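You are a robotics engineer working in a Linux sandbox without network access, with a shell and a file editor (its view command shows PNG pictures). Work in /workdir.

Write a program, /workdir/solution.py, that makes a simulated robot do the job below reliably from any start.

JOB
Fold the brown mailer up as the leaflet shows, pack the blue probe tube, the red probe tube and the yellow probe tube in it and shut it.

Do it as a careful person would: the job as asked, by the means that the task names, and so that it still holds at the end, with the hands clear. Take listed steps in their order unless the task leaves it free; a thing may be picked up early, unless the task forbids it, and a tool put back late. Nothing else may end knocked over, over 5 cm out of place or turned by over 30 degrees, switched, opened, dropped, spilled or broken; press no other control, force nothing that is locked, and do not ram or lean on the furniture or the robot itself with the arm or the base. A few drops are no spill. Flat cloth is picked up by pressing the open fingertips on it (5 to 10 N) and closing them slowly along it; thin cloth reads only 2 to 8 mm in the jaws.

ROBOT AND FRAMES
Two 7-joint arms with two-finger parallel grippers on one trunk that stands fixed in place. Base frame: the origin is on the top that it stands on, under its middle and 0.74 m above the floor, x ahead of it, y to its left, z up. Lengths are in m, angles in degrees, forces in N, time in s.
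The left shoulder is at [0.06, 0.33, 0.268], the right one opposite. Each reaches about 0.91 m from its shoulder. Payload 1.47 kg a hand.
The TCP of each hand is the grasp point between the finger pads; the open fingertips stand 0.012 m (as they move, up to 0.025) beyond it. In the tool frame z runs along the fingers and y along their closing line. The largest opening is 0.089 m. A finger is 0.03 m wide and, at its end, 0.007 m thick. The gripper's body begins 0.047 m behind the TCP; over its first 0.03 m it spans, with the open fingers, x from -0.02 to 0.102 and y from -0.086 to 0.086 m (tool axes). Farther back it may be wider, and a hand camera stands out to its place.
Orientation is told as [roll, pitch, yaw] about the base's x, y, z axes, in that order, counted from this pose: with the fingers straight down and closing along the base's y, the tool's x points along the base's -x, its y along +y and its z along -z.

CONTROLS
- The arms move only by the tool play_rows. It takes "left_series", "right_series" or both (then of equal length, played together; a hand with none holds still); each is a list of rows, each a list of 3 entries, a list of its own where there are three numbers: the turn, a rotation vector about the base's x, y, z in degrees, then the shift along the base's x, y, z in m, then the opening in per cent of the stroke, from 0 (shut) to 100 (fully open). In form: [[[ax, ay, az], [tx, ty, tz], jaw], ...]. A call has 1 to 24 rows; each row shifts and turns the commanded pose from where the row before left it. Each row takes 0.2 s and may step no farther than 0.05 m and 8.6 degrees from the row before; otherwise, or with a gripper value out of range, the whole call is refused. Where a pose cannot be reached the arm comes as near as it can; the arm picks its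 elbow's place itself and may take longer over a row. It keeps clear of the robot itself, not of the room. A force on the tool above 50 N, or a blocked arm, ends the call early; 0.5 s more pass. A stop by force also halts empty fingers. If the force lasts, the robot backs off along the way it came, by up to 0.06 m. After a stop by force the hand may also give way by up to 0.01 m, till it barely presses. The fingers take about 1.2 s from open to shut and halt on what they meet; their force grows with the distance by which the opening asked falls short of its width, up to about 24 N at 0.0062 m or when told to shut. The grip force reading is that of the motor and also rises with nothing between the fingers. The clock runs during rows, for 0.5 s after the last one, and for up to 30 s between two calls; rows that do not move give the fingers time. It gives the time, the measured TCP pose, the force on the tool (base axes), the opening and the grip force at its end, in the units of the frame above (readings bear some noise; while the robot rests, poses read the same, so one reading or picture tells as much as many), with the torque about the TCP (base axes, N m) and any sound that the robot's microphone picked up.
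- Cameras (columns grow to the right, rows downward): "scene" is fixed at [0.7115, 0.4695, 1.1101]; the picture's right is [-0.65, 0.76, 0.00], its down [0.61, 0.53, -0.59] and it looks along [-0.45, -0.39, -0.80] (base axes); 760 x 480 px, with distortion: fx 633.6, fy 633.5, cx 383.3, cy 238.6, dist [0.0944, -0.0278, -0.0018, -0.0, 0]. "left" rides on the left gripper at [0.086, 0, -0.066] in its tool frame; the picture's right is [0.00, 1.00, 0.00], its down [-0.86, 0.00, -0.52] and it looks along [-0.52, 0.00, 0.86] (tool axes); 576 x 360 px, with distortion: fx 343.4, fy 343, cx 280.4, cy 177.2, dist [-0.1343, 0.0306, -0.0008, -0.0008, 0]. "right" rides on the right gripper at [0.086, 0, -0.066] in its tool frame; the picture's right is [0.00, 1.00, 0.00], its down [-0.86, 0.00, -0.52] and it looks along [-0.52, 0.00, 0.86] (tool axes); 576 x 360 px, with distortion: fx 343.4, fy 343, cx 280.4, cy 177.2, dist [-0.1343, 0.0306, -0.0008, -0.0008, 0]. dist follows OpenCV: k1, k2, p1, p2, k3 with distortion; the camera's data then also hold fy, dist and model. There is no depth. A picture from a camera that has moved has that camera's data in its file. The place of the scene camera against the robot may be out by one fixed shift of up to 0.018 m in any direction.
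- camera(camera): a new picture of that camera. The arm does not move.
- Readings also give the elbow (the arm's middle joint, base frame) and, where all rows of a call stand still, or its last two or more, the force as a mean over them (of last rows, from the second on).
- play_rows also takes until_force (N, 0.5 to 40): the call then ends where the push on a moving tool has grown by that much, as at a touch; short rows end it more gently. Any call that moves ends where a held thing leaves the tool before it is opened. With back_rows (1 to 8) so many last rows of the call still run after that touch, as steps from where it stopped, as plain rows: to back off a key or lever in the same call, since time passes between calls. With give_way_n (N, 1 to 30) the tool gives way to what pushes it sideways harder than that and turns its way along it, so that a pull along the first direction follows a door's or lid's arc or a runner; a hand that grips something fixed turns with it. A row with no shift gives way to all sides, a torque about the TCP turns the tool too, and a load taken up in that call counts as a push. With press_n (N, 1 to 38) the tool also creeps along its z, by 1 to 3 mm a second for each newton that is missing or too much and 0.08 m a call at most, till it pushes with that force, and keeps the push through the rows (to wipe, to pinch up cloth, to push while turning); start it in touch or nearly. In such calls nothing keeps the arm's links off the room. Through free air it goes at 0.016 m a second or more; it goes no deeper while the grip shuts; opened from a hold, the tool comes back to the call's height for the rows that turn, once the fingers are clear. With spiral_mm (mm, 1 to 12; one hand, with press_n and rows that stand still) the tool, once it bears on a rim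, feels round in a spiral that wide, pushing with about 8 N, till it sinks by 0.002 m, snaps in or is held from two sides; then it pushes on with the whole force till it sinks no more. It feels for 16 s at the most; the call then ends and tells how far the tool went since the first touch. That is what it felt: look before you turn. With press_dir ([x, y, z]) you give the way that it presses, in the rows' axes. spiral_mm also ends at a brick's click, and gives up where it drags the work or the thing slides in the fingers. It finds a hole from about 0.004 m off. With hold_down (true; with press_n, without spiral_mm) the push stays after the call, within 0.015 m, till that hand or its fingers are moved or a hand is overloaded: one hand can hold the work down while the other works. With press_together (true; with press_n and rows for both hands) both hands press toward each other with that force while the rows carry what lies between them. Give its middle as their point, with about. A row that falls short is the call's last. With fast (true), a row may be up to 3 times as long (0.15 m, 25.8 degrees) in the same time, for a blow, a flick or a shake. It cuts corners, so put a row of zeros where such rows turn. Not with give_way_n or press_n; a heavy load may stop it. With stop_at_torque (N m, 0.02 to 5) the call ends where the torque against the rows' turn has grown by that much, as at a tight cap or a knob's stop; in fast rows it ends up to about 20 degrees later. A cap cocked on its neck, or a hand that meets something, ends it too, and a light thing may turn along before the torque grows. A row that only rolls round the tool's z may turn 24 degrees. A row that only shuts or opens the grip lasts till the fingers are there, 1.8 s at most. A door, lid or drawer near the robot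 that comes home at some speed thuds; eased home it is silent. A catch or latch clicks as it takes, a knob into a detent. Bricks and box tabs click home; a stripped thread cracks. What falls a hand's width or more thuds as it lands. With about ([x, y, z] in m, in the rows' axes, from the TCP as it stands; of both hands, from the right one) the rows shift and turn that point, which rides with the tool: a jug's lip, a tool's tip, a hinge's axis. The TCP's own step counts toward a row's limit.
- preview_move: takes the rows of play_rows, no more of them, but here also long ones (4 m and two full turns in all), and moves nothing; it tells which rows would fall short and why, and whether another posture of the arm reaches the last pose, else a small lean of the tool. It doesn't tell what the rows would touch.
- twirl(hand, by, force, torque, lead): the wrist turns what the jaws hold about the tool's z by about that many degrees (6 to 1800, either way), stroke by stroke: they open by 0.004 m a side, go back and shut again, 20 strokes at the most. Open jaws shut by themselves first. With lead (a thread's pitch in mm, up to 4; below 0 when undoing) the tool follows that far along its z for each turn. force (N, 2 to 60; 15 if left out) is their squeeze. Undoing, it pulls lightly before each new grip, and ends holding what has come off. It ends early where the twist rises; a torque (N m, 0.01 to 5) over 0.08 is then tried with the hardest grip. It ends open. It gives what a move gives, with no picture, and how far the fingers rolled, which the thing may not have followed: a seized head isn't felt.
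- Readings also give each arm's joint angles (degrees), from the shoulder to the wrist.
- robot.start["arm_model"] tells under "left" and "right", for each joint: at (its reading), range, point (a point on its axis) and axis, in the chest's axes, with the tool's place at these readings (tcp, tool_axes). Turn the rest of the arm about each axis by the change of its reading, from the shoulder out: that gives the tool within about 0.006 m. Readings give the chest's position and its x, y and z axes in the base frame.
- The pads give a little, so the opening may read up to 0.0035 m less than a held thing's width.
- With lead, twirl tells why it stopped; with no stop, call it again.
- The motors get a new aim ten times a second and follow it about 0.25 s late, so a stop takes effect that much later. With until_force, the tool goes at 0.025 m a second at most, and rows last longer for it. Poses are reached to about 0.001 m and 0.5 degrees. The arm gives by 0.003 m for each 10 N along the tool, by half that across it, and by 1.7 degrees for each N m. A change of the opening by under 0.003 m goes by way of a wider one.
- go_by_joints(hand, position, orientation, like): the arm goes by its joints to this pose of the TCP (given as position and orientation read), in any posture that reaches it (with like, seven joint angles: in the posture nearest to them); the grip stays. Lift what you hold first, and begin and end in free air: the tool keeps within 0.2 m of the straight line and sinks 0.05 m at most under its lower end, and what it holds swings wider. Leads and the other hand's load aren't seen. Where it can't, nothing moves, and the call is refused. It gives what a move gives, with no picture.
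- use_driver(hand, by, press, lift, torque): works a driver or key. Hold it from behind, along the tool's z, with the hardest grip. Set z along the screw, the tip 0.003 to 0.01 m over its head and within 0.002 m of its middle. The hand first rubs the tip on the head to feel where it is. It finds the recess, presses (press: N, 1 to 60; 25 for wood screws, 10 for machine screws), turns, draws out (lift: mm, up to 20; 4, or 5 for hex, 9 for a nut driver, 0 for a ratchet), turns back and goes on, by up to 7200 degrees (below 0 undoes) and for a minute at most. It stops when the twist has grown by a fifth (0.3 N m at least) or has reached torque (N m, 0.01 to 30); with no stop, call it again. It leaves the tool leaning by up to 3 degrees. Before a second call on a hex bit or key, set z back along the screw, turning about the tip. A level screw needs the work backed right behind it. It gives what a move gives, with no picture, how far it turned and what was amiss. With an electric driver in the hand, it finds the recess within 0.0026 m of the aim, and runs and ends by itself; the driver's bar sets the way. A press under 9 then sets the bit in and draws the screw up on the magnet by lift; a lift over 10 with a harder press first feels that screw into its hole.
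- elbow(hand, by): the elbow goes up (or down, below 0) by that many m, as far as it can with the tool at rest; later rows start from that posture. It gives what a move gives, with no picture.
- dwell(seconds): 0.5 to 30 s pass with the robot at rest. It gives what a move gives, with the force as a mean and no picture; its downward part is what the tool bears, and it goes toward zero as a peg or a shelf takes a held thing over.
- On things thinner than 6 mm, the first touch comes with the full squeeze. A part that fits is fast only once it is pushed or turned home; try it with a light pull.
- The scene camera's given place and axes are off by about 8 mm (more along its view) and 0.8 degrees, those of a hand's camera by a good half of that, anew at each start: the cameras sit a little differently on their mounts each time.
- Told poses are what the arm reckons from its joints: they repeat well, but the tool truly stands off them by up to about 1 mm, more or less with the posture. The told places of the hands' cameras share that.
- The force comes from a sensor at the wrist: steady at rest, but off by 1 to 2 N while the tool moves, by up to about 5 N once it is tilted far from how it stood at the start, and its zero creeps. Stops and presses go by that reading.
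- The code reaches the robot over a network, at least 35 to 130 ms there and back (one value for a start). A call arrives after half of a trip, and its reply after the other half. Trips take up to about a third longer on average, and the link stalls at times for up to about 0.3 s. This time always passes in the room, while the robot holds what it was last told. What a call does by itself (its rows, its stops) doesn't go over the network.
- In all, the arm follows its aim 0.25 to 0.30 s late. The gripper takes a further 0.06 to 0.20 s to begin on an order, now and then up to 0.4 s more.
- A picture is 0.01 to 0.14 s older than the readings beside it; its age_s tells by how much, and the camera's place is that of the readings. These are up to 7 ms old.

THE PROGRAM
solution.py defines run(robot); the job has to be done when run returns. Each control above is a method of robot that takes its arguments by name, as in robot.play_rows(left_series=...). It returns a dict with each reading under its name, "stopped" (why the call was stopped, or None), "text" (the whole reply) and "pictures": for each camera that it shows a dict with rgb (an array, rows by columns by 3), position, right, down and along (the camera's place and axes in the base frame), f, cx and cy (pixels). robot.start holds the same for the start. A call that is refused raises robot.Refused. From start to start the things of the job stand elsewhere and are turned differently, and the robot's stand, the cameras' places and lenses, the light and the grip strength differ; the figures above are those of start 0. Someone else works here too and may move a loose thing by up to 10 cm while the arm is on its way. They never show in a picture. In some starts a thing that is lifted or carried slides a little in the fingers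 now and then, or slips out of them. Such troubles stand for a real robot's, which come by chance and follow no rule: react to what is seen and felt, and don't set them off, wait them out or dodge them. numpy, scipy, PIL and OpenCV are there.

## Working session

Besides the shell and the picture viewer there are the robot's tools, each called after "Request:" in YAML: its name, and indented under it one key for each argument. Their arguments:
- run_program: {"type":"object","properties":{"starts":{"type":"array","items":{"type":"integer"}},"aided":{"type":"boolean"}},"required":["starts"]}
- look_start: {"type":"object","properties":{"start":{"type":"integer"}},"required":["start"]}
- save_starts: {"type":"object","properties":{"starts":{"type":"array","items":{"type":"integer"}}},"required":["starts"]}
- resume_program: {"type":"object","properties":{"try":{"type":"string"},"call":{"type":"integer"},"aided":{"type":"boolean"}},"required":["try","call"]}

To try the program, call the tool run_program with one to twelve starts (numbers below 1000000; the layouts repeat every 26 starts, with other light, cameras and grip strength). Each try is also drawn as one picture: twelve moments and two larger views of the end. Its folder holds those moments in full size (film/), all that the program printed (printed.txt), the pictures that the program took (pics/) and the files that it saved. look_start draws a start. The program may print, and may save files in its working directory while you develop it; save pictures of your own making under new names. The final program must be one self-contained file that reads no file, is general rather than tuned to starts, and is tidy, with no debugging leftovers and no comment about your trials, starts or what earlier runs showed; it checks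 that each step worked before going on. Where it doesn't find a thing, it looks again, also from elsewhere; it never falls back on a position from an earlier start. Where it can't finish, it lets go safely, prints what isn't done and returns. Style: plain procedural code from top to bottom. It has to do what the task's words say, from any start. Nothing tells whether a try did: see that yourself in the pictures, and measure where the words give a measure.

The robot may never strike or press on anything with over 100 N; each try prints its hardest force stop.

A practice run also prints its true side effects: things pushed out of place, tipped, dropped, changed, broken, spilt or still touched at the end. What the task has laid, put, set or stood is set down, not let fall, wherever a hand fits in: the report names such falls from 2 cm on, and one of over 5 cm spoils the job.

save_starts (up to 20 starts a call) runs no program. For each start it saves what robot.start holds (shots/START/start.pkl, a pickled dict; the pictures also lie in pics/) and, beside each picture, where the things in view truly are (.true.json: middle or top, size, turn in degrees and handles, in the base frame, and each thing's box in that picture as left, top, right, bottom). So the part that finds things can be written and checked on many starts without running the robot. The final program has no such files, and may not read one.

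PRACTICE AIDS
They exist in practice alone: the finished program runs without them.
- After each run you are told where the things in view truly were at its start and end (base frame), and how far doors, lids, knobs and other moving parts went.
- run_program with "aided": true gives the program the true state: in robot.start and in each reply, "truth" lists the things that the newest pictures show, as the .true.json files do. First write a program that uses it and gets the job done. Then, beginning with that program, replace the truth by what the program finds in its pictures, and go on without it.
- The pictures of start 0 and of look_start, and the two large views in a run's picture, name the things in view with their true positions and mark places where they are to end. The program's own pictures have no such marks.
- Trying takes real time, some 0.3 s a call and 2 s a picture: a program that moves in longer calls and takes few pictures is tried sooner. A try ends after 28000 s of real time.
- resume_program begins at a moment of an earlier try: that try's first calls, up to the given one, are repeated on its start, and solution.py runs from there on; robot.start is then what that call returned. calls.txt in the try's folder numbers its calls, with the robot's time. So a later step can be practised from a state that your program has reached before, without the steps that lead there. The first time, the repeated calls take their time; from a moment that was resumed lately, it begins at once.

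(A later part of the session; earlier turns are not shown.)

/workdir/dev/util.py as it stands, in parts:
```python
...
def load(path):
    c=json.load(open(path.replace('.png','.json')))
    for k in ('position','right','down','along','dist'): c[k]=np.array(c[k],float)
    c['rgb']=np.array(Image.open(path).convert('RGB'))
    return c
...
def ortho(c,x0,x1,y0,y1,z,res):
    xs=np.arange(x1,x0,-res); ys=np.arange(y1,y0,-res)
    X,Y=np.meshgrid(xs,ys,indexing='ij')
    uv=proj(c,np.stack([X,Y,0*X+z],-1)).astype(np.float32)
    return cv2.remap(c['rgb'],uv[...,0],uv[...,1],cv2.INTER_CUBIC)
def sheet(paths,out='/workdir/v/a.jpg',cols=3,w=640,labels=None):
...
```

```bash
cd /workdir/dev; python3 - <<'EOF'
from util import *
ims=[]
for s in range(26):
    best=None
    c=load(f'../shots/{s}/pics/000_scene.png')
    o=ortho(c,-0.25,0.55,-0.55,0.7,0.003,0.004)
    T=[]
    for cam in('scene','left','right'): T+=json.load(open(f'../shots/{s}/pics/000_{cam}.true.json'))['things']
    g=lambda n:[t for t in T if t['name'].startswith(n) and 'moves' not in t and 'centre' in t]
    ims.append(o)
    print(s,*[(g(n)[0]['centre'][:2],round((g(n)[0]['yaw']+(90 if n!='brown' else 0))%180-(90 if n!='brown' else 0))) if g(n) else None for n in('brown','blue','red','yellow')])
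sheet(ims,cols=6,w=313)
EOF
```

```text
0 ([0.207, 0.118], 102) ([0.084, -0.105], -2) ([0.188, -0.213], -4) ([0.219, -0.29], 0)
1 ([0.317, 0.208], 91) ([0.21, -0.09], -19) ([0.244, -0.163], 3) ([0.109, -0.205], -2)
2 ([0.23, 0.277], 74) ([0.26, -0.003], 9) ([0.14, -0.073], 7) ([0.234, -0.202], -24)
3 ([0.235, 0.157], 95) ([0.075, -0.072], -1) ([0.234, -0.173], 25) ([0.205, -0.264], 6)
4 ([0.184, 0.163], 89) ([0.136, -0.116], -18) ([0.109, -0.197], 0) ([0.152, -0.24], 3)
5 ([0.27, 0.134], 90) ([0.093, -0.12], 1) ([0.178, -0.173], -7) ([0.231, -0.255], -2)
6 ([0.256, 0.165], 122) ([0.174, -0.09], 8) ([0.253, -0.156], 10) ([0.256, -0.253], 18)
7 ([0.256, 0.184], 83) ([0.195, -0.108], -1) ([0.155, -0.16], -6) ([0.163, -0.238], -10)
8 ([0.243, 0.173], 65) ([0.22, -0.078], 26) ([0.209, -0.163], -1) ([0.251, -0.243], 15)
9 ([0.222, 0.214], 100) ([0.168, -0.084], 13) ([0.136, -0.161], 0) ([0.179, -0.237], 10)
10 ([0.279, 0.094], 88) ([0.107, -0.112], -10) ([0.091, -0.179], -7) ([0.199, -0.264], 1)
11 ([0.188, 0.224], 100) ([0.164, -0.038], -14) ([0.144, -0.133], -11) ([0.135, -0.239], -11)
12 ([0.222, 0.214], 99) ([0.205, -0.058], 3) ([0.057, -0.114], -5) ([0.084, -0.177], -2)
13 ([0.213, 0.135], 61) ([0.176, -0.109], 2) ([0.184, -0.163], 3) ([0.188, -0.251], -2)
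14 ([0.23, 0.164], 65) ([0.227, -0.124], 0) ([0.211, -0.166], 0) ([0.135, -0.216], -4)
15 ([0.219, 0.167], 57) ([0.234, -0.066], 33) ([0.175, -0.166], 1) ([0.206, -0.229], 6)
16 ([0.232, 0.162], 85) ([0.173, -0.105], -6) ([0.125, -0.156], 0) ([0.136, -0.213], -12)
17 ([0.192, 0.214], 78) ([0.037, -0.095], -3) ([0.095, -0.153], -3) ([0.133, -0.226], -9)
18 ([0.222, 0.152], 91) ([0.24, -0.108], -1) ([0.177, -0.148], 1) ([0.208, -0.235], -24)
19 ([0.235, 0.196], 75) ([0.184, -0.106], 5) ([0.097, -0.161], -2) ([0.056, -0.205], 0)
20 ([0.166, 0.147], 99) ([0.14, -0.108], -1) ([0.097, -0.17], -2) ([0.141, -0.239], -3)
21 ([0.2, 0.184], 74) ([0.13, -0.103], 4) ([0.035, -0.153], 1) ([0.046, -0.198], 0)
22 ([0.162, 0.161], 91) ([0.216, -0.107], 8) ([0.19, -0.158], -2) ([0.161, -0.257], 0)
23 ([0.27, 0.193], 91) ([0.227, -0.08], -7) ([0.227, -0.146], -2) ([0.233, -0.197], 7)
24 ([0.181, 0.149], 100) ([0.19, -0.108], -1) ([0.138, -0.168], -3) ([0.113, -0.221], 1)
25 ([0.286, 0.176], 66) ([0.256, -0.095], 8) ([0.235, -0.166], 3) ([0.231, -0.22], 7)
```

View /workdir/v/a.jpg

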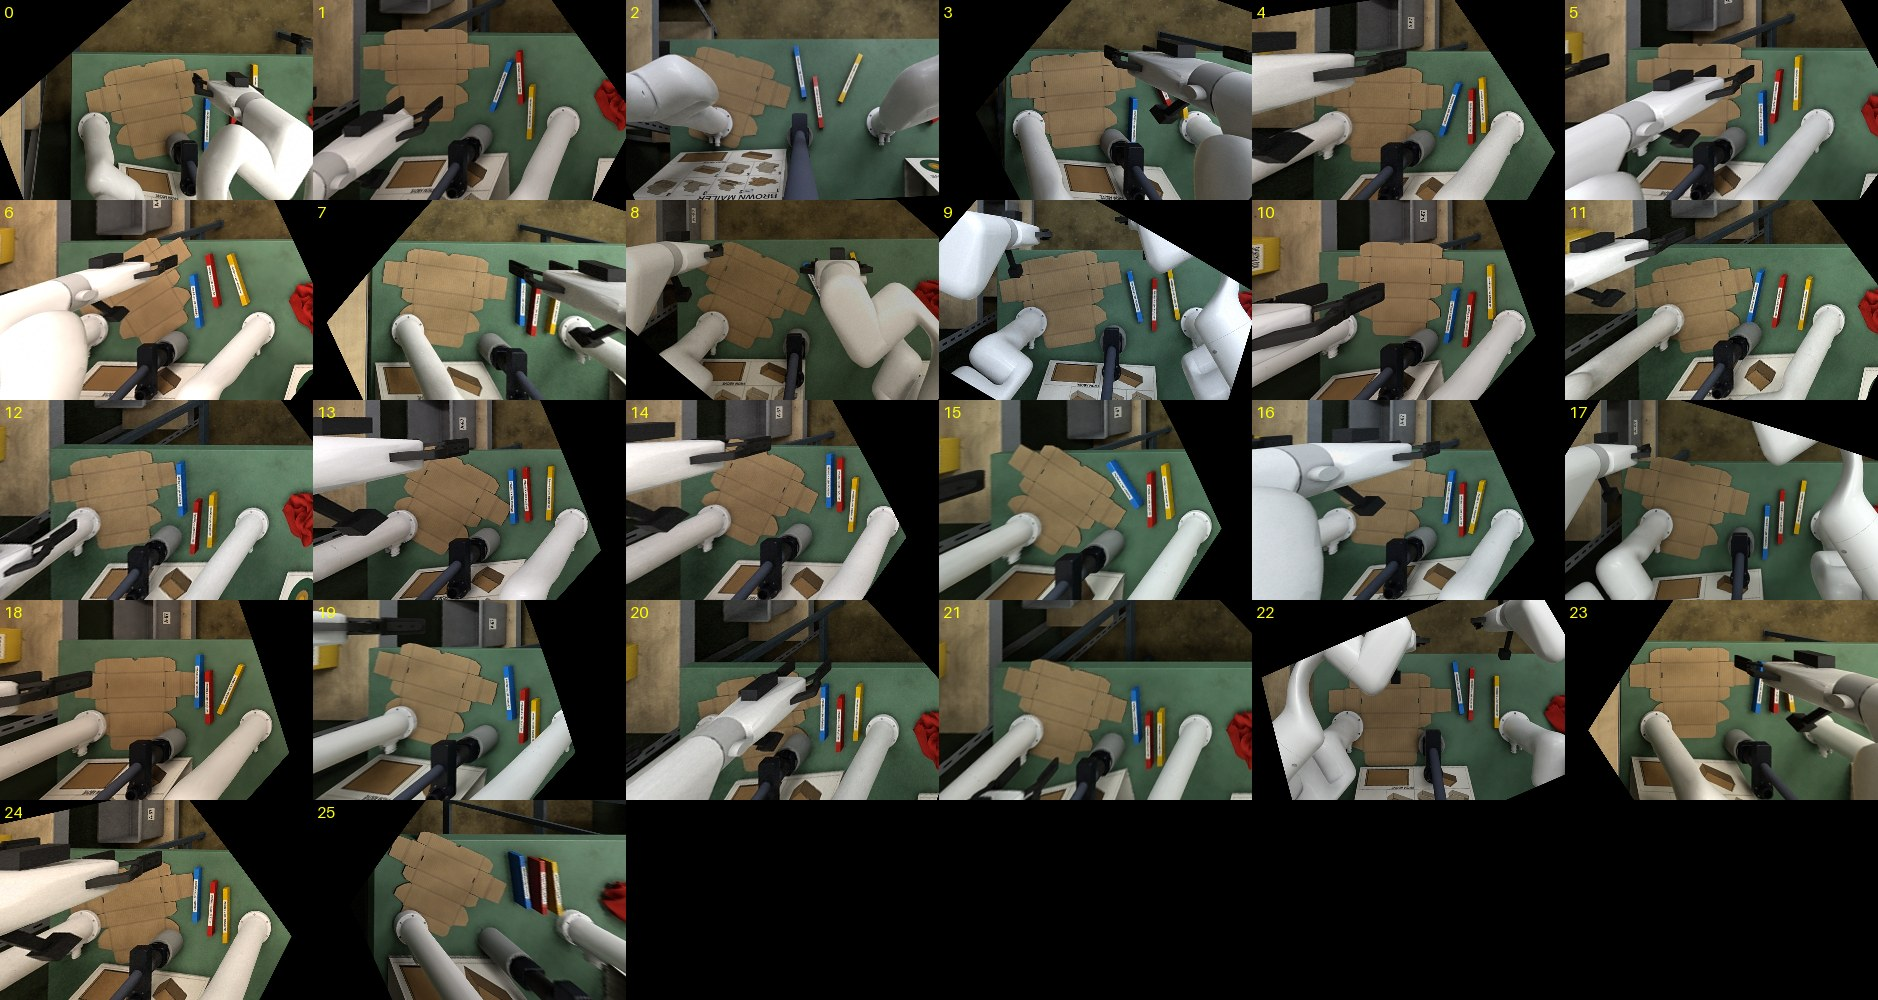

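```bash
cd /workdir; ls dev runs | head -100; cat dev/lib0.py dev/ik.py
```

```text
dev:
dry.py
e1.py
e10.py
e11.py
e12.py
e13.py
e14.py
e15.py
e16.py
e17.py
e18.py
e19.py
e2.py
e20.py
e21.py
e22.py
e23.py
e24.py
e25.py
e26.py
e3.py
e4.py
e5.py
e6.py
e7.py
e8.py
e9.py
g1.py
ik.py
kin.py
lib0.py
lib1.py
lib2.py
m1.py
m2.py
model.py
o1.py
o2.py
t1.py
util.py
wing.py

runs:
003_start5
004_start5
005_start5
006_start5
007_start5
008_start5
009_start5
010_start5
011_start5
012_start5
013_start3
014_start5
015_start5
016_start5
017_start5
018_start5
019_start5
020_start5
021_start5
022_start5
023_start5
024_start5
025_start5
026_start5
027_start5
028_start5
029_start5
030_start5
031_start5
032_start5
033_start5
034_start5
035_start5
036_start5
037_start5
038_start5
039_start5
import numpy as np, cv2
from scipy.spatial.transform import Rotation as Rot, Slerp
R0=np.array([[-1.,0,0],[0,1,0],[0,0,-1]])
def ori(r,p,y): return Rot.from_euler('xyz',[r,p,y],degrees=True).as_matrix()@R0
def eul(R): return Rot.from_matrix(R@R0.T).as_euler('xyz',degrees=True)
def rot(ax,deg): 
    ax=np.array(ax,float); return Rot.from_rotvec(ax/np.linalg.norm(ax)*np.radians(deg)).as_matrix()
def frame(z,x):
    z=np.array(z,float); z/=np.linalg.norm(z); x=np.array(x,float); x-=z*(x@z); x/=np.linalg.norm(x)
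    return np.stack([x,np.cross(z,x),z],1)
S={}
def init(robot):
    S['robot']=robot; S['r']=robot.start
    for h in ('left','right'):
        sync(h); S[h+'j']=100*robot.start[h+'_opening']/0.0888
        S[h+'j']=0 if S[h+'j']<5 else min(100,S[h+'j'])
def sync(h):
    S[h]=(np.array(S['r'][h+'_position']),ori(*S['r'][h+'_orientation']))
def note(r,tag=''):
    S['r']=r
    ex=[l for l in r['text'].split('\n') if not l.startswith(('left_','right_','chest','time_s','truth'))]
    if ex or not S.get('q'): print(f"[{r['time_s']}] {tag}",*[f"{h[0]}:{r[h+'_position']} {r[h+'_orientation']} F{r[h+'_contact_force']} o{r[h+'_opening']}" for h in S.get('hs',('left','right'))],ex if ex else '')
def rows_of(h,way,step,ang):
    p,R=S[h]; j=S[h+'j']; out=[]
    for w in way:
        p2,R2=np.array(w[0],float),w[1]; j2=w[2] if len(w)>2 else j
        rv=Rot.from_matrix(R2@R.T).as_rotvec(degrees=True)
        out.append((p2-p,rv,j2,max(1,int(np.ceil(max(np.linalg.norm(p2-p)/step,np.linalg.norm(rv)/ang))))))
        p,R,j=p2,R2,j2
    return out,(p,R),j
def move(left=None,right=None,step=0.03,ang=8,tag='',**kw):
    ways={h:w for h,w in (('left',left),('right',right)) if w}
    S['hs']=tuple(ways)
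    seg={h:rows_of(h,w,step,ang) for h,w in ways.items()}
    n=max(len(w) for w in ways.values()); rows={h:[] for h in ways}
    for i in range(n):
        k=max(seg[h][0][i][3] for h in ways if i<len(seg[h][0]))
        for h in ways:
            dp,rv,j,_=seg[h][0][i] if i<len(seg[h][0]) else (np.zeros(3),np.zeros(3),seg[h][2],1)
            rows[h]+=[[(rv/k).tolist(),(dp/k).tolist(),float(j)]]*k
    N=len(next(iter(rows.values())))
    for a in range(0,N,24):
        r=S['robot'].play_rows(**{h+'_series':rows[h][a:a+24] for h in ways},**kw)
        note(r,tag)
        if 'short' in r['text'] or 'out of reach' in r['text']: r['stopped']='short'
        if r['stopped']: break
    for h in ways:
        S[h]=seg[h][1]; S[h+'j']=seg[h][2]
        if r['stopped'] or 'press_n' in kw: sync(h)
    return r
def jaw(h,j):
    S['q']=1; r=move(**{h:[(*S[h],j)]},tag='jaw'); S['q']=0; return r
def go(h,p,R,like=None):
    kw={'like':list(like)} if like is not None else {}
    S['hs']=(h,)
    r=S['robot'].go_by_joints(hand=h,position=list(map(float,p)),orientation=eul(R).tolist(),**kw)
    note(r,'go'); print('   q',r[h+'_joint angles'],'elbow',r[h+'_elbow'])
    S[h]=(np.array(p,float),R)
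    if r['stopped']: sync(h)
    return r
def state(r=None):
    r=r or S['r']; out=[]
    for t in r.get('truth',[]):
        n=t['name'].replace('brown mailer','').strip()
        if 'now' in t: out.append(f"{n}={t['now']:.0f}")
        elif n=='': out.append(f"M {t['centre']} yaw {t['yaw']} tilt {t.get('tilt')}")
    print('    ',', '.join(sorted(out)))
def snap(c):
    r=S['robot'].camera(camera=c); state(r); return r
def tipz(j):
    # how far the finger ends stand beyond the TCP
    y=0.0888*j/200+0.026-0.035
    return np.sqrt(0.055**2-y*y)-0.042+0.012
def note(r,tag=''):
    S['r']=r
    ex=[l[:110] for l in r['text'].split('\n') if not l.startswith(('left_','right_','chest','time_s','truth','left joints al','right joints al'))]
    if ex or not S.get('q'): print(f"[{r['time_s']}] {tag}",*[f"{h[0]}:{r[h+'_position']} {r[h+'_orientation']} F{r[h+'_contact_force']} o{r[h+'_opening']}" for h in S.get('hs',('left','right'))],ex if ex else '')
def state(r=None):
    r=r or S['r']; out=[]
    for t in r.get('truth',[]):
        n=t['name'].replace('brown mailer','').strip()
        if 'now' in t:
            if abs(t['now'])>=0.5: out.append(f"{n}={t['now']:.0f}")
        elif n=='': out.append(f"M {t['centre']} yaw {t['yaw']} tilt {t.get('tilt')}")
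    print('    ',', '.join(sorted(out)))
Z=np.array([0,0,1.])
def tbox(r=None):
    r=r or S['r']
    for t in r['truth']:
        if t['name']=='brown mailer':
            a=np.radians(t['yaw']); V=np.array([np.cos(a),np.sin(a),0])
            return np.array([*t['centre'][:2],0.0015]),np.cross(V,Z),V
def note(r,tag=''):
    S['r']=r
    ex=[l[:100] for l in r['text'].split('\n') if not l.startswith(('left_','right_','chest','time_s','truth','left joints al','right joints al','stops so far','hardest press'))]
    ex=[l for l in ex if 'as much as was asked' not in l and 'changed by as much' not in l]
    if ex or not S.get('q'): print(f"[{r['time_s']}] {tag}",*[f"{h[0]}:{r[h+'_position']} F{r[h+'_contact_force']} o{r[h+'_opening']}" for h in S.get('hs',('left','right'))],ex if ex else '')
def state(r=None):
    r=r or S['r']; out=[]
    for t in r.get('truth',[]):
        n=t['name'].replace('brown mailer','').strip()
        if 'now' in t:
            if abs(t['now'])>=1.5: out.append(''.join(w[0] for w in n.split())+f"={t['now']:.0f}")
        elif n=='': out.append(f"M {t['centre']} yaw {t['yaw']} tilt {t.get('tilt')}")
    print('    ',', '.join(sorted(out)),'F',S['r']['left_contact_force'],S['r']['right_contact_force'])
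def press(h,q,R,j,f):
    tz=tipz(j); p=q-R[:,2]*tz
    move(**{h:[(p+Z*0.015,R,j)]})
    move(**{h:[(p-Z*0.008,R)]},step=0.004,until_force=3)
    print('touch',S['r'][h+'_position'],S['r'][h+'_contact_force'],p)
    move(**{h:[(S[h][0]-Z*0.0003*(f-3),R)]},step=0.004)

def state(r=None):
    r=r or S['r']; out=[]; old=S.setdefault('seen',{})
    for t in r.get('truth',[]):
        n=t['name'].replace('brown mailer','').strip()
        if 'now' in t:
            k=''.join(w[0] for w in n.split()) if ' ' in n else n
            if abs(t['now']-old.get(k,0))>=1.0: out.append(k+f"={t['now']:.0f}"); old[k]=t['now']
        elif 'centre' in t and (not n or S.get('tubes')):
            k=n.split()[0] if n else 'M'; v=f"{k} {t['centre']} {t['yaw']}"+(f" tilt {t['tilt']}" if t.get('tilt') else '')
            if old.get(k)!=v: out.append(v); old[k]=v
    print('  %.0f'%S['r'].get('time_s',0),', '.join(sorted(out)),'F',*[np.round(S['r'][h+'_contact_force']).astype(int).tolist() for h in('left','right')],'o',S['r']['left_opening'],S['r']['right_opening'])
LO=np.array([-175,-116,-175,-3,-175,-95,-175.]); HI=np.array([175,118,175,181,175,178,175.])
PT=np.array([[0.06,0,0.268],[0.06,0,0.268],[0.06,0,0.5611],[0.1125,0,0.5611],[0.0351,0,0.9035],[0.0351,0,0.9035],[-0.041,0,1.0005]])
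def fk(h,q):
    s=1 if h=='left' else -1
    R=np.eye(3); t=np.zeros(3); P=[];A=[]
    for i in range(7):
        p=PT[i]+[0,0.33*s,0]; c,n=np.cos(np.radians(q[i])),np.sin(np.radians(q[i]))
        if i%2: a=np.array([0,1.,0]); M=np.array([[c,0,n],[0,1,0],[-n,0,c]])
        else: a=np.array([0,0,-s*1.]); n*=-s; M=np.array([[c,-n,0],[n,c,0],[0,0,1]])
        P.append(R@p+t);A.append(R@a)
        t=t+R@(p-M@p); R=R@M
    return R@np.array([-0.041,0.33*s,1.1503])+t,R@np.diag([-1.,-1,1]),np.array(P),np.array(A)
def ik(h,p,R,q0,pref=None,it=60):
    q=np.array(q0,float)
    for k in range(it):
        t,T,P,A=fk(h,q)
        e=np.r_[p-t,0.2*Rot.from_matrix(R@T.T).as_rotvec()]
        J=np.r_[np.cross(A,t-P).T,0.2*A.T]
        Ji=J.T@np.linalg.inv(J@J.T+1e-5*np.eye(6))
        dq=np.degrees(Ji@e)
        if pref is not None and k<it-8:
            dq+=(np.eye(7)-Ji@J)@(0.3*np.array([1,1,1,0,1,0,0])*(pref-q))
        dq*=min(1,15/max(1e-9,np.abs(dq).max()))
        q=np.clip(q+dq,LO+2,HI-2)
        if np.abs(dq).max()<0.02: break
    return q,np.linalg.norm(e)
def posture(h,p,R):
    s=1 if h=='left' else -1
    w=p-R[:,2]*0.25
    az=-s*np.degrees(np.arctan2(w[1]-0.33*s,w[0]-0.06))
    best=None
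    for q7 in (-120,0,120):
        pref=np.array([az,0,0,110,0,70,q7])
        q,e=ik(h,p,R,pref,pref)
        c=e*1e4+abs(q[2])+abs(q[4])+abs(q[0]-az)
        if best is None or c<best[0]: best=(c,q,e)
    return best[1],best[2]
def gop(h,p,R):
    q,e=posture(h,np.array(p,float),R); print('   like',np.round(q),round(e,4))
    return go(h,p,R,np.round(q,1).tolist())
```

```bash
cd /workdir; cat dev/lib1.py dev/lib2.py dev/model.py dev/util.py
```

```text
B={}
def setbox(C,U,V): B['C']=np.array([C[0],C[1],0.]); B['M']=np.stack([U,V,Z],1)
def P(u,v,z): return B['C']+B['M']@np.array([u,v,z])/1000
def T(back,cam): return frame(-B['M']@np.array(back,float),B['M']@np.array(cam,float))
def lean(az,tilt):
    a,t=np.radians(az),np.radians(tilt); return [np.cos(a)*np.sin(t),np.sin(a)*np.sin(t),np.cos(t)]
def tip(p,R,j=0,x=0,y=0): return (p-R@[x/1000,y/1000,tipz(j)],R,j)
def cs(a): return np.cos(np.radians(a)),np.sin(np.radians(a))
def up(h,z=0.12): return move(**{h:[(np.r_[S[h][0][:2],z],S[h][1])]})
def hold(h,q,R,j,f,x=0):
    p=tip(q,R,j,x)[0]
    move(**{h:[(p+Z*0.03,R,j),(p+Z*0.006,R,j)]})
    move(**{h:[(p-Z*0.008,R)]},step=0.004,until_force=2)
    return move(**{h:[S[h]]*5},press_n=f,hold_down=True,press_dir=[0,0,-1])
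def info(h): print('   q',S['r'][h+'_joint angles'],'elbow',S['r'][h+'_elbow'])
def up(h,z=0.12):
    p=np.r_[S[h][0][:2],z]; R=S[h][1]
    r=move(**{h:[(p,R)]})
    if r['stopped']: r=move(**{h:[(p,R)]})
def place(x,y,yaw):
    c,s=cs(yaw); setbox([x,y],np.array([s,-c,0]),np.array([c,s,0]))
def drag(h,poses,f=12):
    p,R=S[h]; l=B['M'].T@(p-B['C']); Rl=B['M'].T@R; way=[]
    for q in poses:
        place(*q); way.append((B['C']+B['M']@l,B['M']@Rl))
    return move(**{h:way},step=0.015,ang=6,press_n=f,press_dir=[0,0,-1])
def wall_push(H,sg,L,v,R,a,el):
    c,s=cs(a); ce,se=cs(max(a,el))
    return tip(P(sg*(H+L*c+1.5*s-11*ce),v,1.5+L*s-1.5*c-11*se),R,0,-16)
_move=move
def move(*a,ok=False,**kw):
    r=_move(*a,**kw)
    t=r['text']
    if r['stopped'] and 'held thing left' in t and 'until_force' not in kw:
        kw={k:(v[-1:] if k in ('left','right') else v) for k,v in kw.items()}; return _move(*a,**kw)
    if (r['stopped'] and not ok and 'until_force' not in kw) or 'leant' in t or 'passed its limit' in t:
        print([l for l in t.split('\n') if not l.startswith(('truth','chest','left_f','right_f','left_g','right_g'))]); snap('scene'); raise SystemExit
    return r
def carry(h,poses,**kw):
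    p,R=S[h]; l=B['M'].T@(p-B['C']); Rl=B['M'].T@R; way=[]
    for q in poses:
        place(*q); way.append((B['C']+B['M']@l,B['M']@Rl))
    return move(**{h:way},step=0.02,ang=8,**kw)

_note=note
def note(r,tag=''):
    if S.get('q')==2 and not r['stopped'] and not any(k in r['text'] for k in('click','thud','crack','sound')): S['r']=r
    else: _note(r,tag)
def jaw(h,j): return move(**{h:[(*S[h],j)]},tag='jaw')
_move2=move
def move(*a,**kw):
    r=_move2(*a,**kw)
    for h in ('left','right'):
        if kw.get(h) and np.linalg.norm(r[h+'_contact_force'])<1.5: sync(h)
    return r
def flap(R,H,e0,n0,a,rho):
    Rl=B['M'].T@R
    pts=np.array([[x,y,0] for x in(-16,16) for y in(-7,7)]+[[x,y,-d] for x in(-16,16) for y in(-13,13) for d in (10,24)])@Rl.T
    c,s=cs(a); e=e0*c+n0*s; n=e0*s-n0*c
    k=pts[np.argmin(pts@n)]
    return tip(P(*(H+e*rho+n*(1.5-k@n))),R,0)
def earpose(sv,su,a,wall=81):
    z=np.interp(a,[60,100,160],[24,22,11]); rho=np.interp(a,[0,90],[30,36])
    az=90+su*np.interp(a,[0,90,160],[-5,0,25 if su<0 else 12]); t=np.interp(a,[0,90,160],[58,50,40])
    R=T(lean(sv*az,t),lean(sv*(az-90),90))
    c,s=cs(wall)
    return flap(R,np.array([su*(49+z*c),sv*116,1.5+z*s]),np.array([0,sv*1.,0]),np.array([-su*s,0,c]),a,rho)
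def rollpose(sv,v,z,t,w,u=12,side=2):
    # (v,z): the end of the inner finger's pad; w: opening in mm
    R=T(rot([0,1,0],side)@lean(sv*90,t),[1,0,0]); j=w/0.888
    y=R[:,1]*np.sign(R[:,1]@B['M'][:,1]*sv)
    return (P(u,sv*v,z)+y*w/2000-R[:,2]*tipz(j),R,j)
def rollway(sv):
    W=[]
    for b in np.linspace(-16,80,11):
        c,s=cs(b); r=np.interp(b,[-16,20,80],[120,114,98]); W.append((119+r*c,1.5+r*s,np.interp(b,[30,80],[47,32]),45))
    for d in np.linspace(90,180,7):
        c,s=cs(d); W.append((119+36*c+7*s,62+36*s,np.interp(d,[90,150,180],[30,12,8]),45))
    W+=[(86,48,4,40),(90,36,2,33),(95,26,0,26),(100,20,0,21),(104,16,0,16)]
    return W
def wallpose(sv,su,a,v=100,z=38):
    R=T(lean(sv*(90-su*32),55),lean(sv*(-su*32),90)); c,s=cs(a)
    Rl=B['M'].T@R; n=np.array([su*s,0,-c])
    pts=np.array([[x,y,0] for x in(-16,16) for y in(-7,7)])@Rl.T; k=pts[np.argmin(pts@n)]
    return tip(P(*(np.array([su*(49+z*c),sv*v,1.5+z*s])+1.5*n-k)),R,0)
def ear(sv,su,top=158):
    p=earpose(sv,su,-15)
    move(left=[(p[0]-p[1][:,2]*0.05+Z*0.05,p[1],0),(p[0]-p[1][:,2]*0.05,p[1],0),p]+[earpose(sv,su,a) for a in np.linspace(-10,top,16)]); snap('left')
    S['robot'].dwell(seconds=4)
    p=earpose(sv,su,90)
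    move(left=[earpose(sv,su,a) for a in np.linspace(top,90,6)]+[(p[0]-p[1][:,2]*0.05+Z*0.03,p[1])]); snap('left')
def side(sv,repush=True):
    ear(sv,-1); ear(sv,1)
    for su in (1,-1):
        p=wallpose(sv,su,50); o=(p[0]+B['M'][:,1]*0.07*sv+Z*0.02,p[1])
        move(left=[o,p,wallpose(sv,su,75),wallpose(sv,su,93)],step=0.015); snap('left')
        S['robot'].dwell(seconds=2)
        move(left=[p,o])
    setbox(*tbox(snap('scene')))
    W=rollway(sv); W=[rollpose(sv,*w) for w in W]
    move(left=[rollpose(sv,230,60,30,45),rollpose(sv,265,20,30,45),rollpose(sv,262,-30,35,45),W[0]])
    for a,b in ((1,18),(18,22),(22,23)):
        move(left=W[a:b],step=0.01); snap('left')
    move(left=[rollpose(sv,110,16,0,11)]*3+[rollpose(sv,110,16,0,11)[:2]+(8.5,)]*3); snap('left')
    jaw('left',30); up('left',0.11); snap('left')
    R=T(lean(90*sv,8),[1,0,0])
    move(left=[tip(P(10,114*sv,90),R),tip(P(10,114*sv,70),R)])
    move(left=[tip(P(10,114*sv,58),R)],step=0.004,until_force=2)
    move(left=[S['left']]*10,press_n=20,press_dir=[0,0,-1]); snap('left')
    up('left',0.15)
def wingpose(sv,a,bw=86,rho=40,z=116):
    az=90-np.interp(a,[0,90,160],[-5,5,35]); t=np.interp(a,[0,90,160],[50,50,45])
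    R=T(lean(sv*az,t),lean(sv*(az-90),90)); c,s=cs(bw)
    return flap(R,np.array([-49-z*c,sv*108.5,1.5+z*s]),np.array([0,sv*1.,0]),np.array([s,0,c]),a,rho)
def wing(sv,top=155,bw=86):
    p=wingpose(sv,-20,bw)
    move(left=[(p[0]-p[1][:,2]*0.06+Z*0.03,p[1],0),(p[0]-p[1][:,2]*0.06,p[1],0),p])
    for a0,a1 in ((-15,45),(45,100),(100,top)):
        move(left=[wingpose(sv,a,bw) for a in np.linspace(a0,a1,6)]); snap('left')
    S['robot'].dwell(seconds=4)
    p=wingpose(sv,80,bw)
    move(left=[wingpose(sv,a,bw) for a in np.linspace(top,80,6)]+[(p[0]-p[1][:,2]*0.05+Z*0.03,p[1])]); snap('left')
def tube(name):
    for c in ('scene','right'):
        for t in S['robot'].camera(camera=c)['truth']:
            if t['name'].startswith(name): return np.array(t['centre']),(t['yaw']+90)%180-90
def shove(to=-2):
    R=T([0,0,1],[0,1,0]); w=66; j=w/0.888
    f=lambda u,z:tip(P(u+7+w/2,0,z),R,j)
    move(right=[f(16,80),f(31,75),f(31,13)]); move(right=[f(to,13),f(to+12,13),f(20,90)],step=0.01)
def corner(lam,phi,s,r,v=0,bw=90):
    d=lambda a:np.array([np.sin(np.radians(a)),np.cos(np.radians(a))])
    H=np.array([-49,1.5])+59*d(bw-90)
    A=H+s*d(lam)+1.5*d(lam-90); Q=H+95*d(lam)+r*d(lam+phi)+1.5*d(lam+phi-90)
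    w=np.linalg.norm(Q-A); y=(Q-A)/w; m=(A+Q)/2
    return tip(P(m[0],v,m[1]),T([-y[1],0,y[0]],[0,1,0]),w/0.888)
def straddle(th,w,v=0,bw=85,r=20):
    d=lambda a:np.array([np.sin(np.radians(a)),np.cos(np.radians(a))])
    m=np.array([-49,1.5])+154*d(bw-90)+r*d(th)
    return tip(P(m[0],v,m[1]),T(lean(0,th),[0,1,0]),w/0.888)
def lidpt(lam,s,phi=0,r=0,bw=90):
    d=lambda a:np.array([np.sin(np.radians(a)),np.cos(np.radians(a))])
    return np.array([-49,1.5])+59*d(bw-90)+s*d(lam)+r*d(lam+phi)+1.5*d(lam+phi-90)
def finger(pt,side,th,w,v):
    c,s=cs(th); m=pt-side*w/2*np.array([c,-s])
    return tip(P(m[0],v,m[1]),T(lean(0,th),[0,1,0]),w/0.888)
import numpy as np, cv2, sys
exec(open('/workdir/dev/lib0.py').read()); exec(open('/workdir/dev/ik.py').read()); exec(open('/workdir/dev/lib1.py').read())
from PIL import Image
# panels: name -> (parent, hinge point, hinge axis, polygon in flat coordinates)
def panels():
    D={'floor':(None,None,None,[(-49,-119),(49,-119),(49,119),(-49,119)])}
    D['fw']=('floor',(49,0),(0,-1),[(49,-116),(107.5,-116),(107.5,116),(49,116)])
    D['bw']=('floor',(-49,0),(0,1),[(-49,-116),(-108,-116),(-108,116),(-49,116)])
    D['lid']=('bw',(-108,0),(0,1),[(-108,-108.5),(-203,-108.5),(-203,108.5),(-108,108.5)])
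    D['tuck']=('lid',(-203,0),(0,1),[(-203,-104.5),(-245,-104.5),(-256,-92),(-256,92),(-245,104.5),(-203,104.5)])
    for s,n in((1,'+'),(-1,'-')):
        f=lambda L:[(u,s*v) for u,v in L]
        D['fe'+n]=('fw',(0,s*116),(s,0),f([(52,116),(105,116),(105,138),(90,161.5),(52,161.5)]))
        D['be'+n]=('bw',(0,s*116),(s,0),f([(-52,116),(-105,116),(-105,138),(-90,161.5),(-52,161.5)]))
        D['ow'+n]=('floor',(0,s*119),(s,0),f([(-51,119),(51,119),(51,178),(-51,178)]))
        D['wt'+n]=('ow'+n,(0,s*178),(s,0),f([(-47,178),(47,178),(47,185),(-47,185)]))
        D['iw'+n]=('wt'+n,(0,s*185),(s,0),f([(-47,185),(47,185),(44,243.5),(9,246),(-9,246),(-44,243.5)]))
        D['wg'+n]=('lid',(0,s*108.5),(s,0),f([(-110,108.5),(-114,120),(-124,134),(-138,148),(-153,159.5),(-180,159.5),(-197,108.5)]))
    return D
PAN=panels()
def poses(A):
    X={}
    for n,(par,h,ax,poly) in PAN.items():
        if par is None: X[n]=(np.eye(3),np.zeros(3)); continue
        R,t=X[par]; M=rot([*ax,0],A.get(n,0)+1e-9); p=np.array([*h,1.5])
        X[n]=(R@M,t+R@(p-M@p))
    return X
def boxpts(x0,x1,y0,y1,z0,z1,d=4):
    g=lambda a,b:np.linspace(a,b,max(2,int(abs(b-a)/d)+1))
    Q=np.stack(np.meshgrid(g(x0,x1),g(y0,y1),g(z0,z1),indexing='ij'),-1)
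    m=np.ones(Q.shape[:3],bool); m[1:-1,1:-1,1:-1]=False
    return Q[m]
def gripper(j):
    w=88.8*j/200; t=tipz(j)*1000; G={}
    both=lambda Q:np.r_[Q,Q*[1,-1,1]]
    G['tip']=both(boxpts(-16,16,w,w+7,t-10,t,2))
    G['fing']=both(boxpts(-16,16,w,w+13,t-42,t-10,3))
    k=50+36*j/100
    G['link']=both(np.concatenate([boxpts(-16,16,w*(1-a)+5*a,w+13+(k-w-13)*a,t-42-13*a,t-42-13*a-1) for a in np.linspace(0,1,5)]+[boxpts(-16,16,w,k,t-55,-47)]))
    G['body']=np.r_[boxpts(-23,23,-51,51,-47,-77),boxpts(-35,35,-51,51,-77,-150,6),boxpts(-50,-25,-17,17,-80,-120),boxpts(-40,40,-40,40,-150,-200,8)]
    G['cam']=np.r_[boxpts(70,105,-20,20,-60,-100),boxpts(35,70,-8,8,-80,-100)]
    return G
def pdist(Q,poly):
    poly=np.array(poly,float); d=np.full(len(Q),1e9); ins=np.zeros(len(Q),bool)
    for a,b in zip(poly,np.roll(poly,-1,0)):
        e=b-a; s=np.clip((Q[:,:2]-a)@e/(e@e),0,1); d=np.minimum(d,np.linalg.norm(Q[:,:2]-a-s[:,None]*e,axis=1))
        ins^=((a[1]>Q[:,1])!=(b[1]>Q[:,1]))&(Q[:,0]<a[0]+(Q[:,1]-a[1])*e[0]/(e[1]+1e-12))
    return np.hypot(np.where(ins,0,d),Q[:,2]-1.5)-1.5
def clear(pose,A,lim=12):
    p,R,j=pose; X=poses(A); out={}
    for g,Q in gripper(j).items():
        Q=(Q@R.T+(p-B['C'])*1000)@B['M']
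        for n,(M,t) in X.items():
            d=pdist((Q-t)@M,PAN[n][3]).min()
            if d<lim and d<out.get(n,(99,))[0]+(3 if g not in('tip','fing') and out.get(n,(0,''))[1] in('tip','fing') else 0): out[n]=(round(float(d)),g)
    return ' '.join(f'{n}:{d}{g}' for n,(d,g) in out.items())
def draw(items,out='/workdir/v/b.jpg',cols=4):
    ims=[]
    for poses_,A in items:
        X=poses(A); im=np.full((300,3*300,3),255,np.uint8)
        for k,(ax,ay,o) in enumerate(((1,2,(60,280)),(0,2,(150,280)),(1,0,(60,150)))):
            f=lambda Q:np.int32(np.c_[Q[:,ax]*0.8+o[0]+300*k,-Q[:,ay]*0.8+o[1]])
            for p,R,j in poses_:
                for g,Q in gripper(j).items():
                    q=f((Q@R.T+(p-B['C'])*1000)@B['M']); q=q[(q[:,0]>=300*k)&(q[:,0]<300*k+300)&(q[:,1]>=0)&(q[:,1]<300)]; im[q[:,1],q[:,0]]=(0,0,0) if g!='cam' else (0,0,255)
            for n,(M,t) in X.items():
                cv2.polylines(im,[f(np.array([(*q,1.5) for q in PAN[n][3]])@M.T+t)],True,(200,100,0))
        ims.append(im)
    while len(ims)%2: ims.append(ims[0]*0+255)
    Image.fromarray(np.vstack([np.hstack(ims[i:i+2]) for i in range(0,len(ims),2)])).save(out)
def flap(R,H,ax,e0,n0,a,rho,j=0):
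    # closed finger against the outer face of a flap; H hinge point, e0 flat direction, n0 way it folds
    Rl=B['M'].T@R
    pts=np.array([[x,y,0] for x in(-16,16) for y in(-7,7)]+[[x,y,-d] for x in(-16,16) for y in(-13,13) for d in (10,24)])@Rl.T
    c,s=cs(a); e=e0*c+n0*s; n=e0*s-n0*c
    k=pts[np.argmin(pts@n)]
    return tip(P(*(H+e*rho+n*(1.5-k@n))),R,0)
exec(open('/workdir/dev/lib2.py').read())
def chain(h,q):
    t,R,Pn,A=fk(h,q); pts=[Pn[1],Pn[2],Pn[3],Pn[3]+(Pn[4]-Pn[3])-A[4]*((Pn[4]-Pn[3])@A[4]),Pn[5],Pn[6]-A[6]*((Pn[6]-Pn[5])@A[6]),t-R[:,2]*0.05]
    return np.concatenate([np.linspace(a,b,12) for a,b in zip(pts,pts[1:])])
def armgap(ql,qr):
    a,b=chain('left',ql),chain('right',qr); d=np.linalg.norm(a[:,None]-b[None],axis=2); i,j=np.unravel_index(d.argmin(),d.shape)
    return round(d.min(),3),i//12,j//12
import numpy as np, json, cv2, pickle, glob, os
from PIL import Image, ImageDraw
def load(path):
    c=json.load(open(path.replace('.png','.json')))
    for k in ('position','right','down','along','dist'): c[k]=np.array(c[k],float)
    c['rgb']=np.array(Image.open(path).convert('RGB'))
    return c
def proj(c,P):
    d=np.asarray(P,float)-c['position']
    z=d@c['along']; x=d@c['right']/z; y=d@c['down']/z
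    k1,k2,p1,p2,k3=c['dist']; r=x*x+y*y; g=1+k1*r+k2*r*r+k3*r**3
    xd=x*g+2*p1*x*y+p2*(r+2*x*x); yd=y*g+p1*(r+2*y*y)+2*p2*x*y
    return np.stack([c['f']*xd+c['cx'],c['fy']*yd+c['cy']],-1)
def ortho(c,x0,x1,y0,y1,z,res):
    xs=np.arange(x1,x0,-res); ys=np.arange(y1,y0,-res)
    X,Y=np.meshgrid(xs,ys,indexing='ij')
    uv=proj(c,np.stack([X,Y,0*X+z],-1)).astype(np.float32)
    return cv2.remap(c['rgb'],uv[...,0],uv[...,1],cv2.INTER_CUBIC)
def sheet(paths,out='/workdir/v/a.jpg',cols=3,w=640,labels=None):
    ims=[Image.open(p).convert('RGB') if isinstance(p,str) else Image.fromarray(p) for p in paths]
    h=int(w*ims[0].height/ims[0].width); rows=(len(ims)+cols-1)//cols
    S=Image.new('RGB',(w*cols,h*rows))
    for i,a in enumerate(ims):
        a=a.resize((w,h),Image.LANCZOS)
        t=labels[i] if labels else (os.path.basename(paths[i]) if isinstance(paths[i],str) else str(i))
        ImageDraw.Draw(a).text((4,2),t,fill='yellow',font_size=16)
        S.paste(a,(w*(i%cols),h*(i//cols)))
    S.save(out,quality=88)
```

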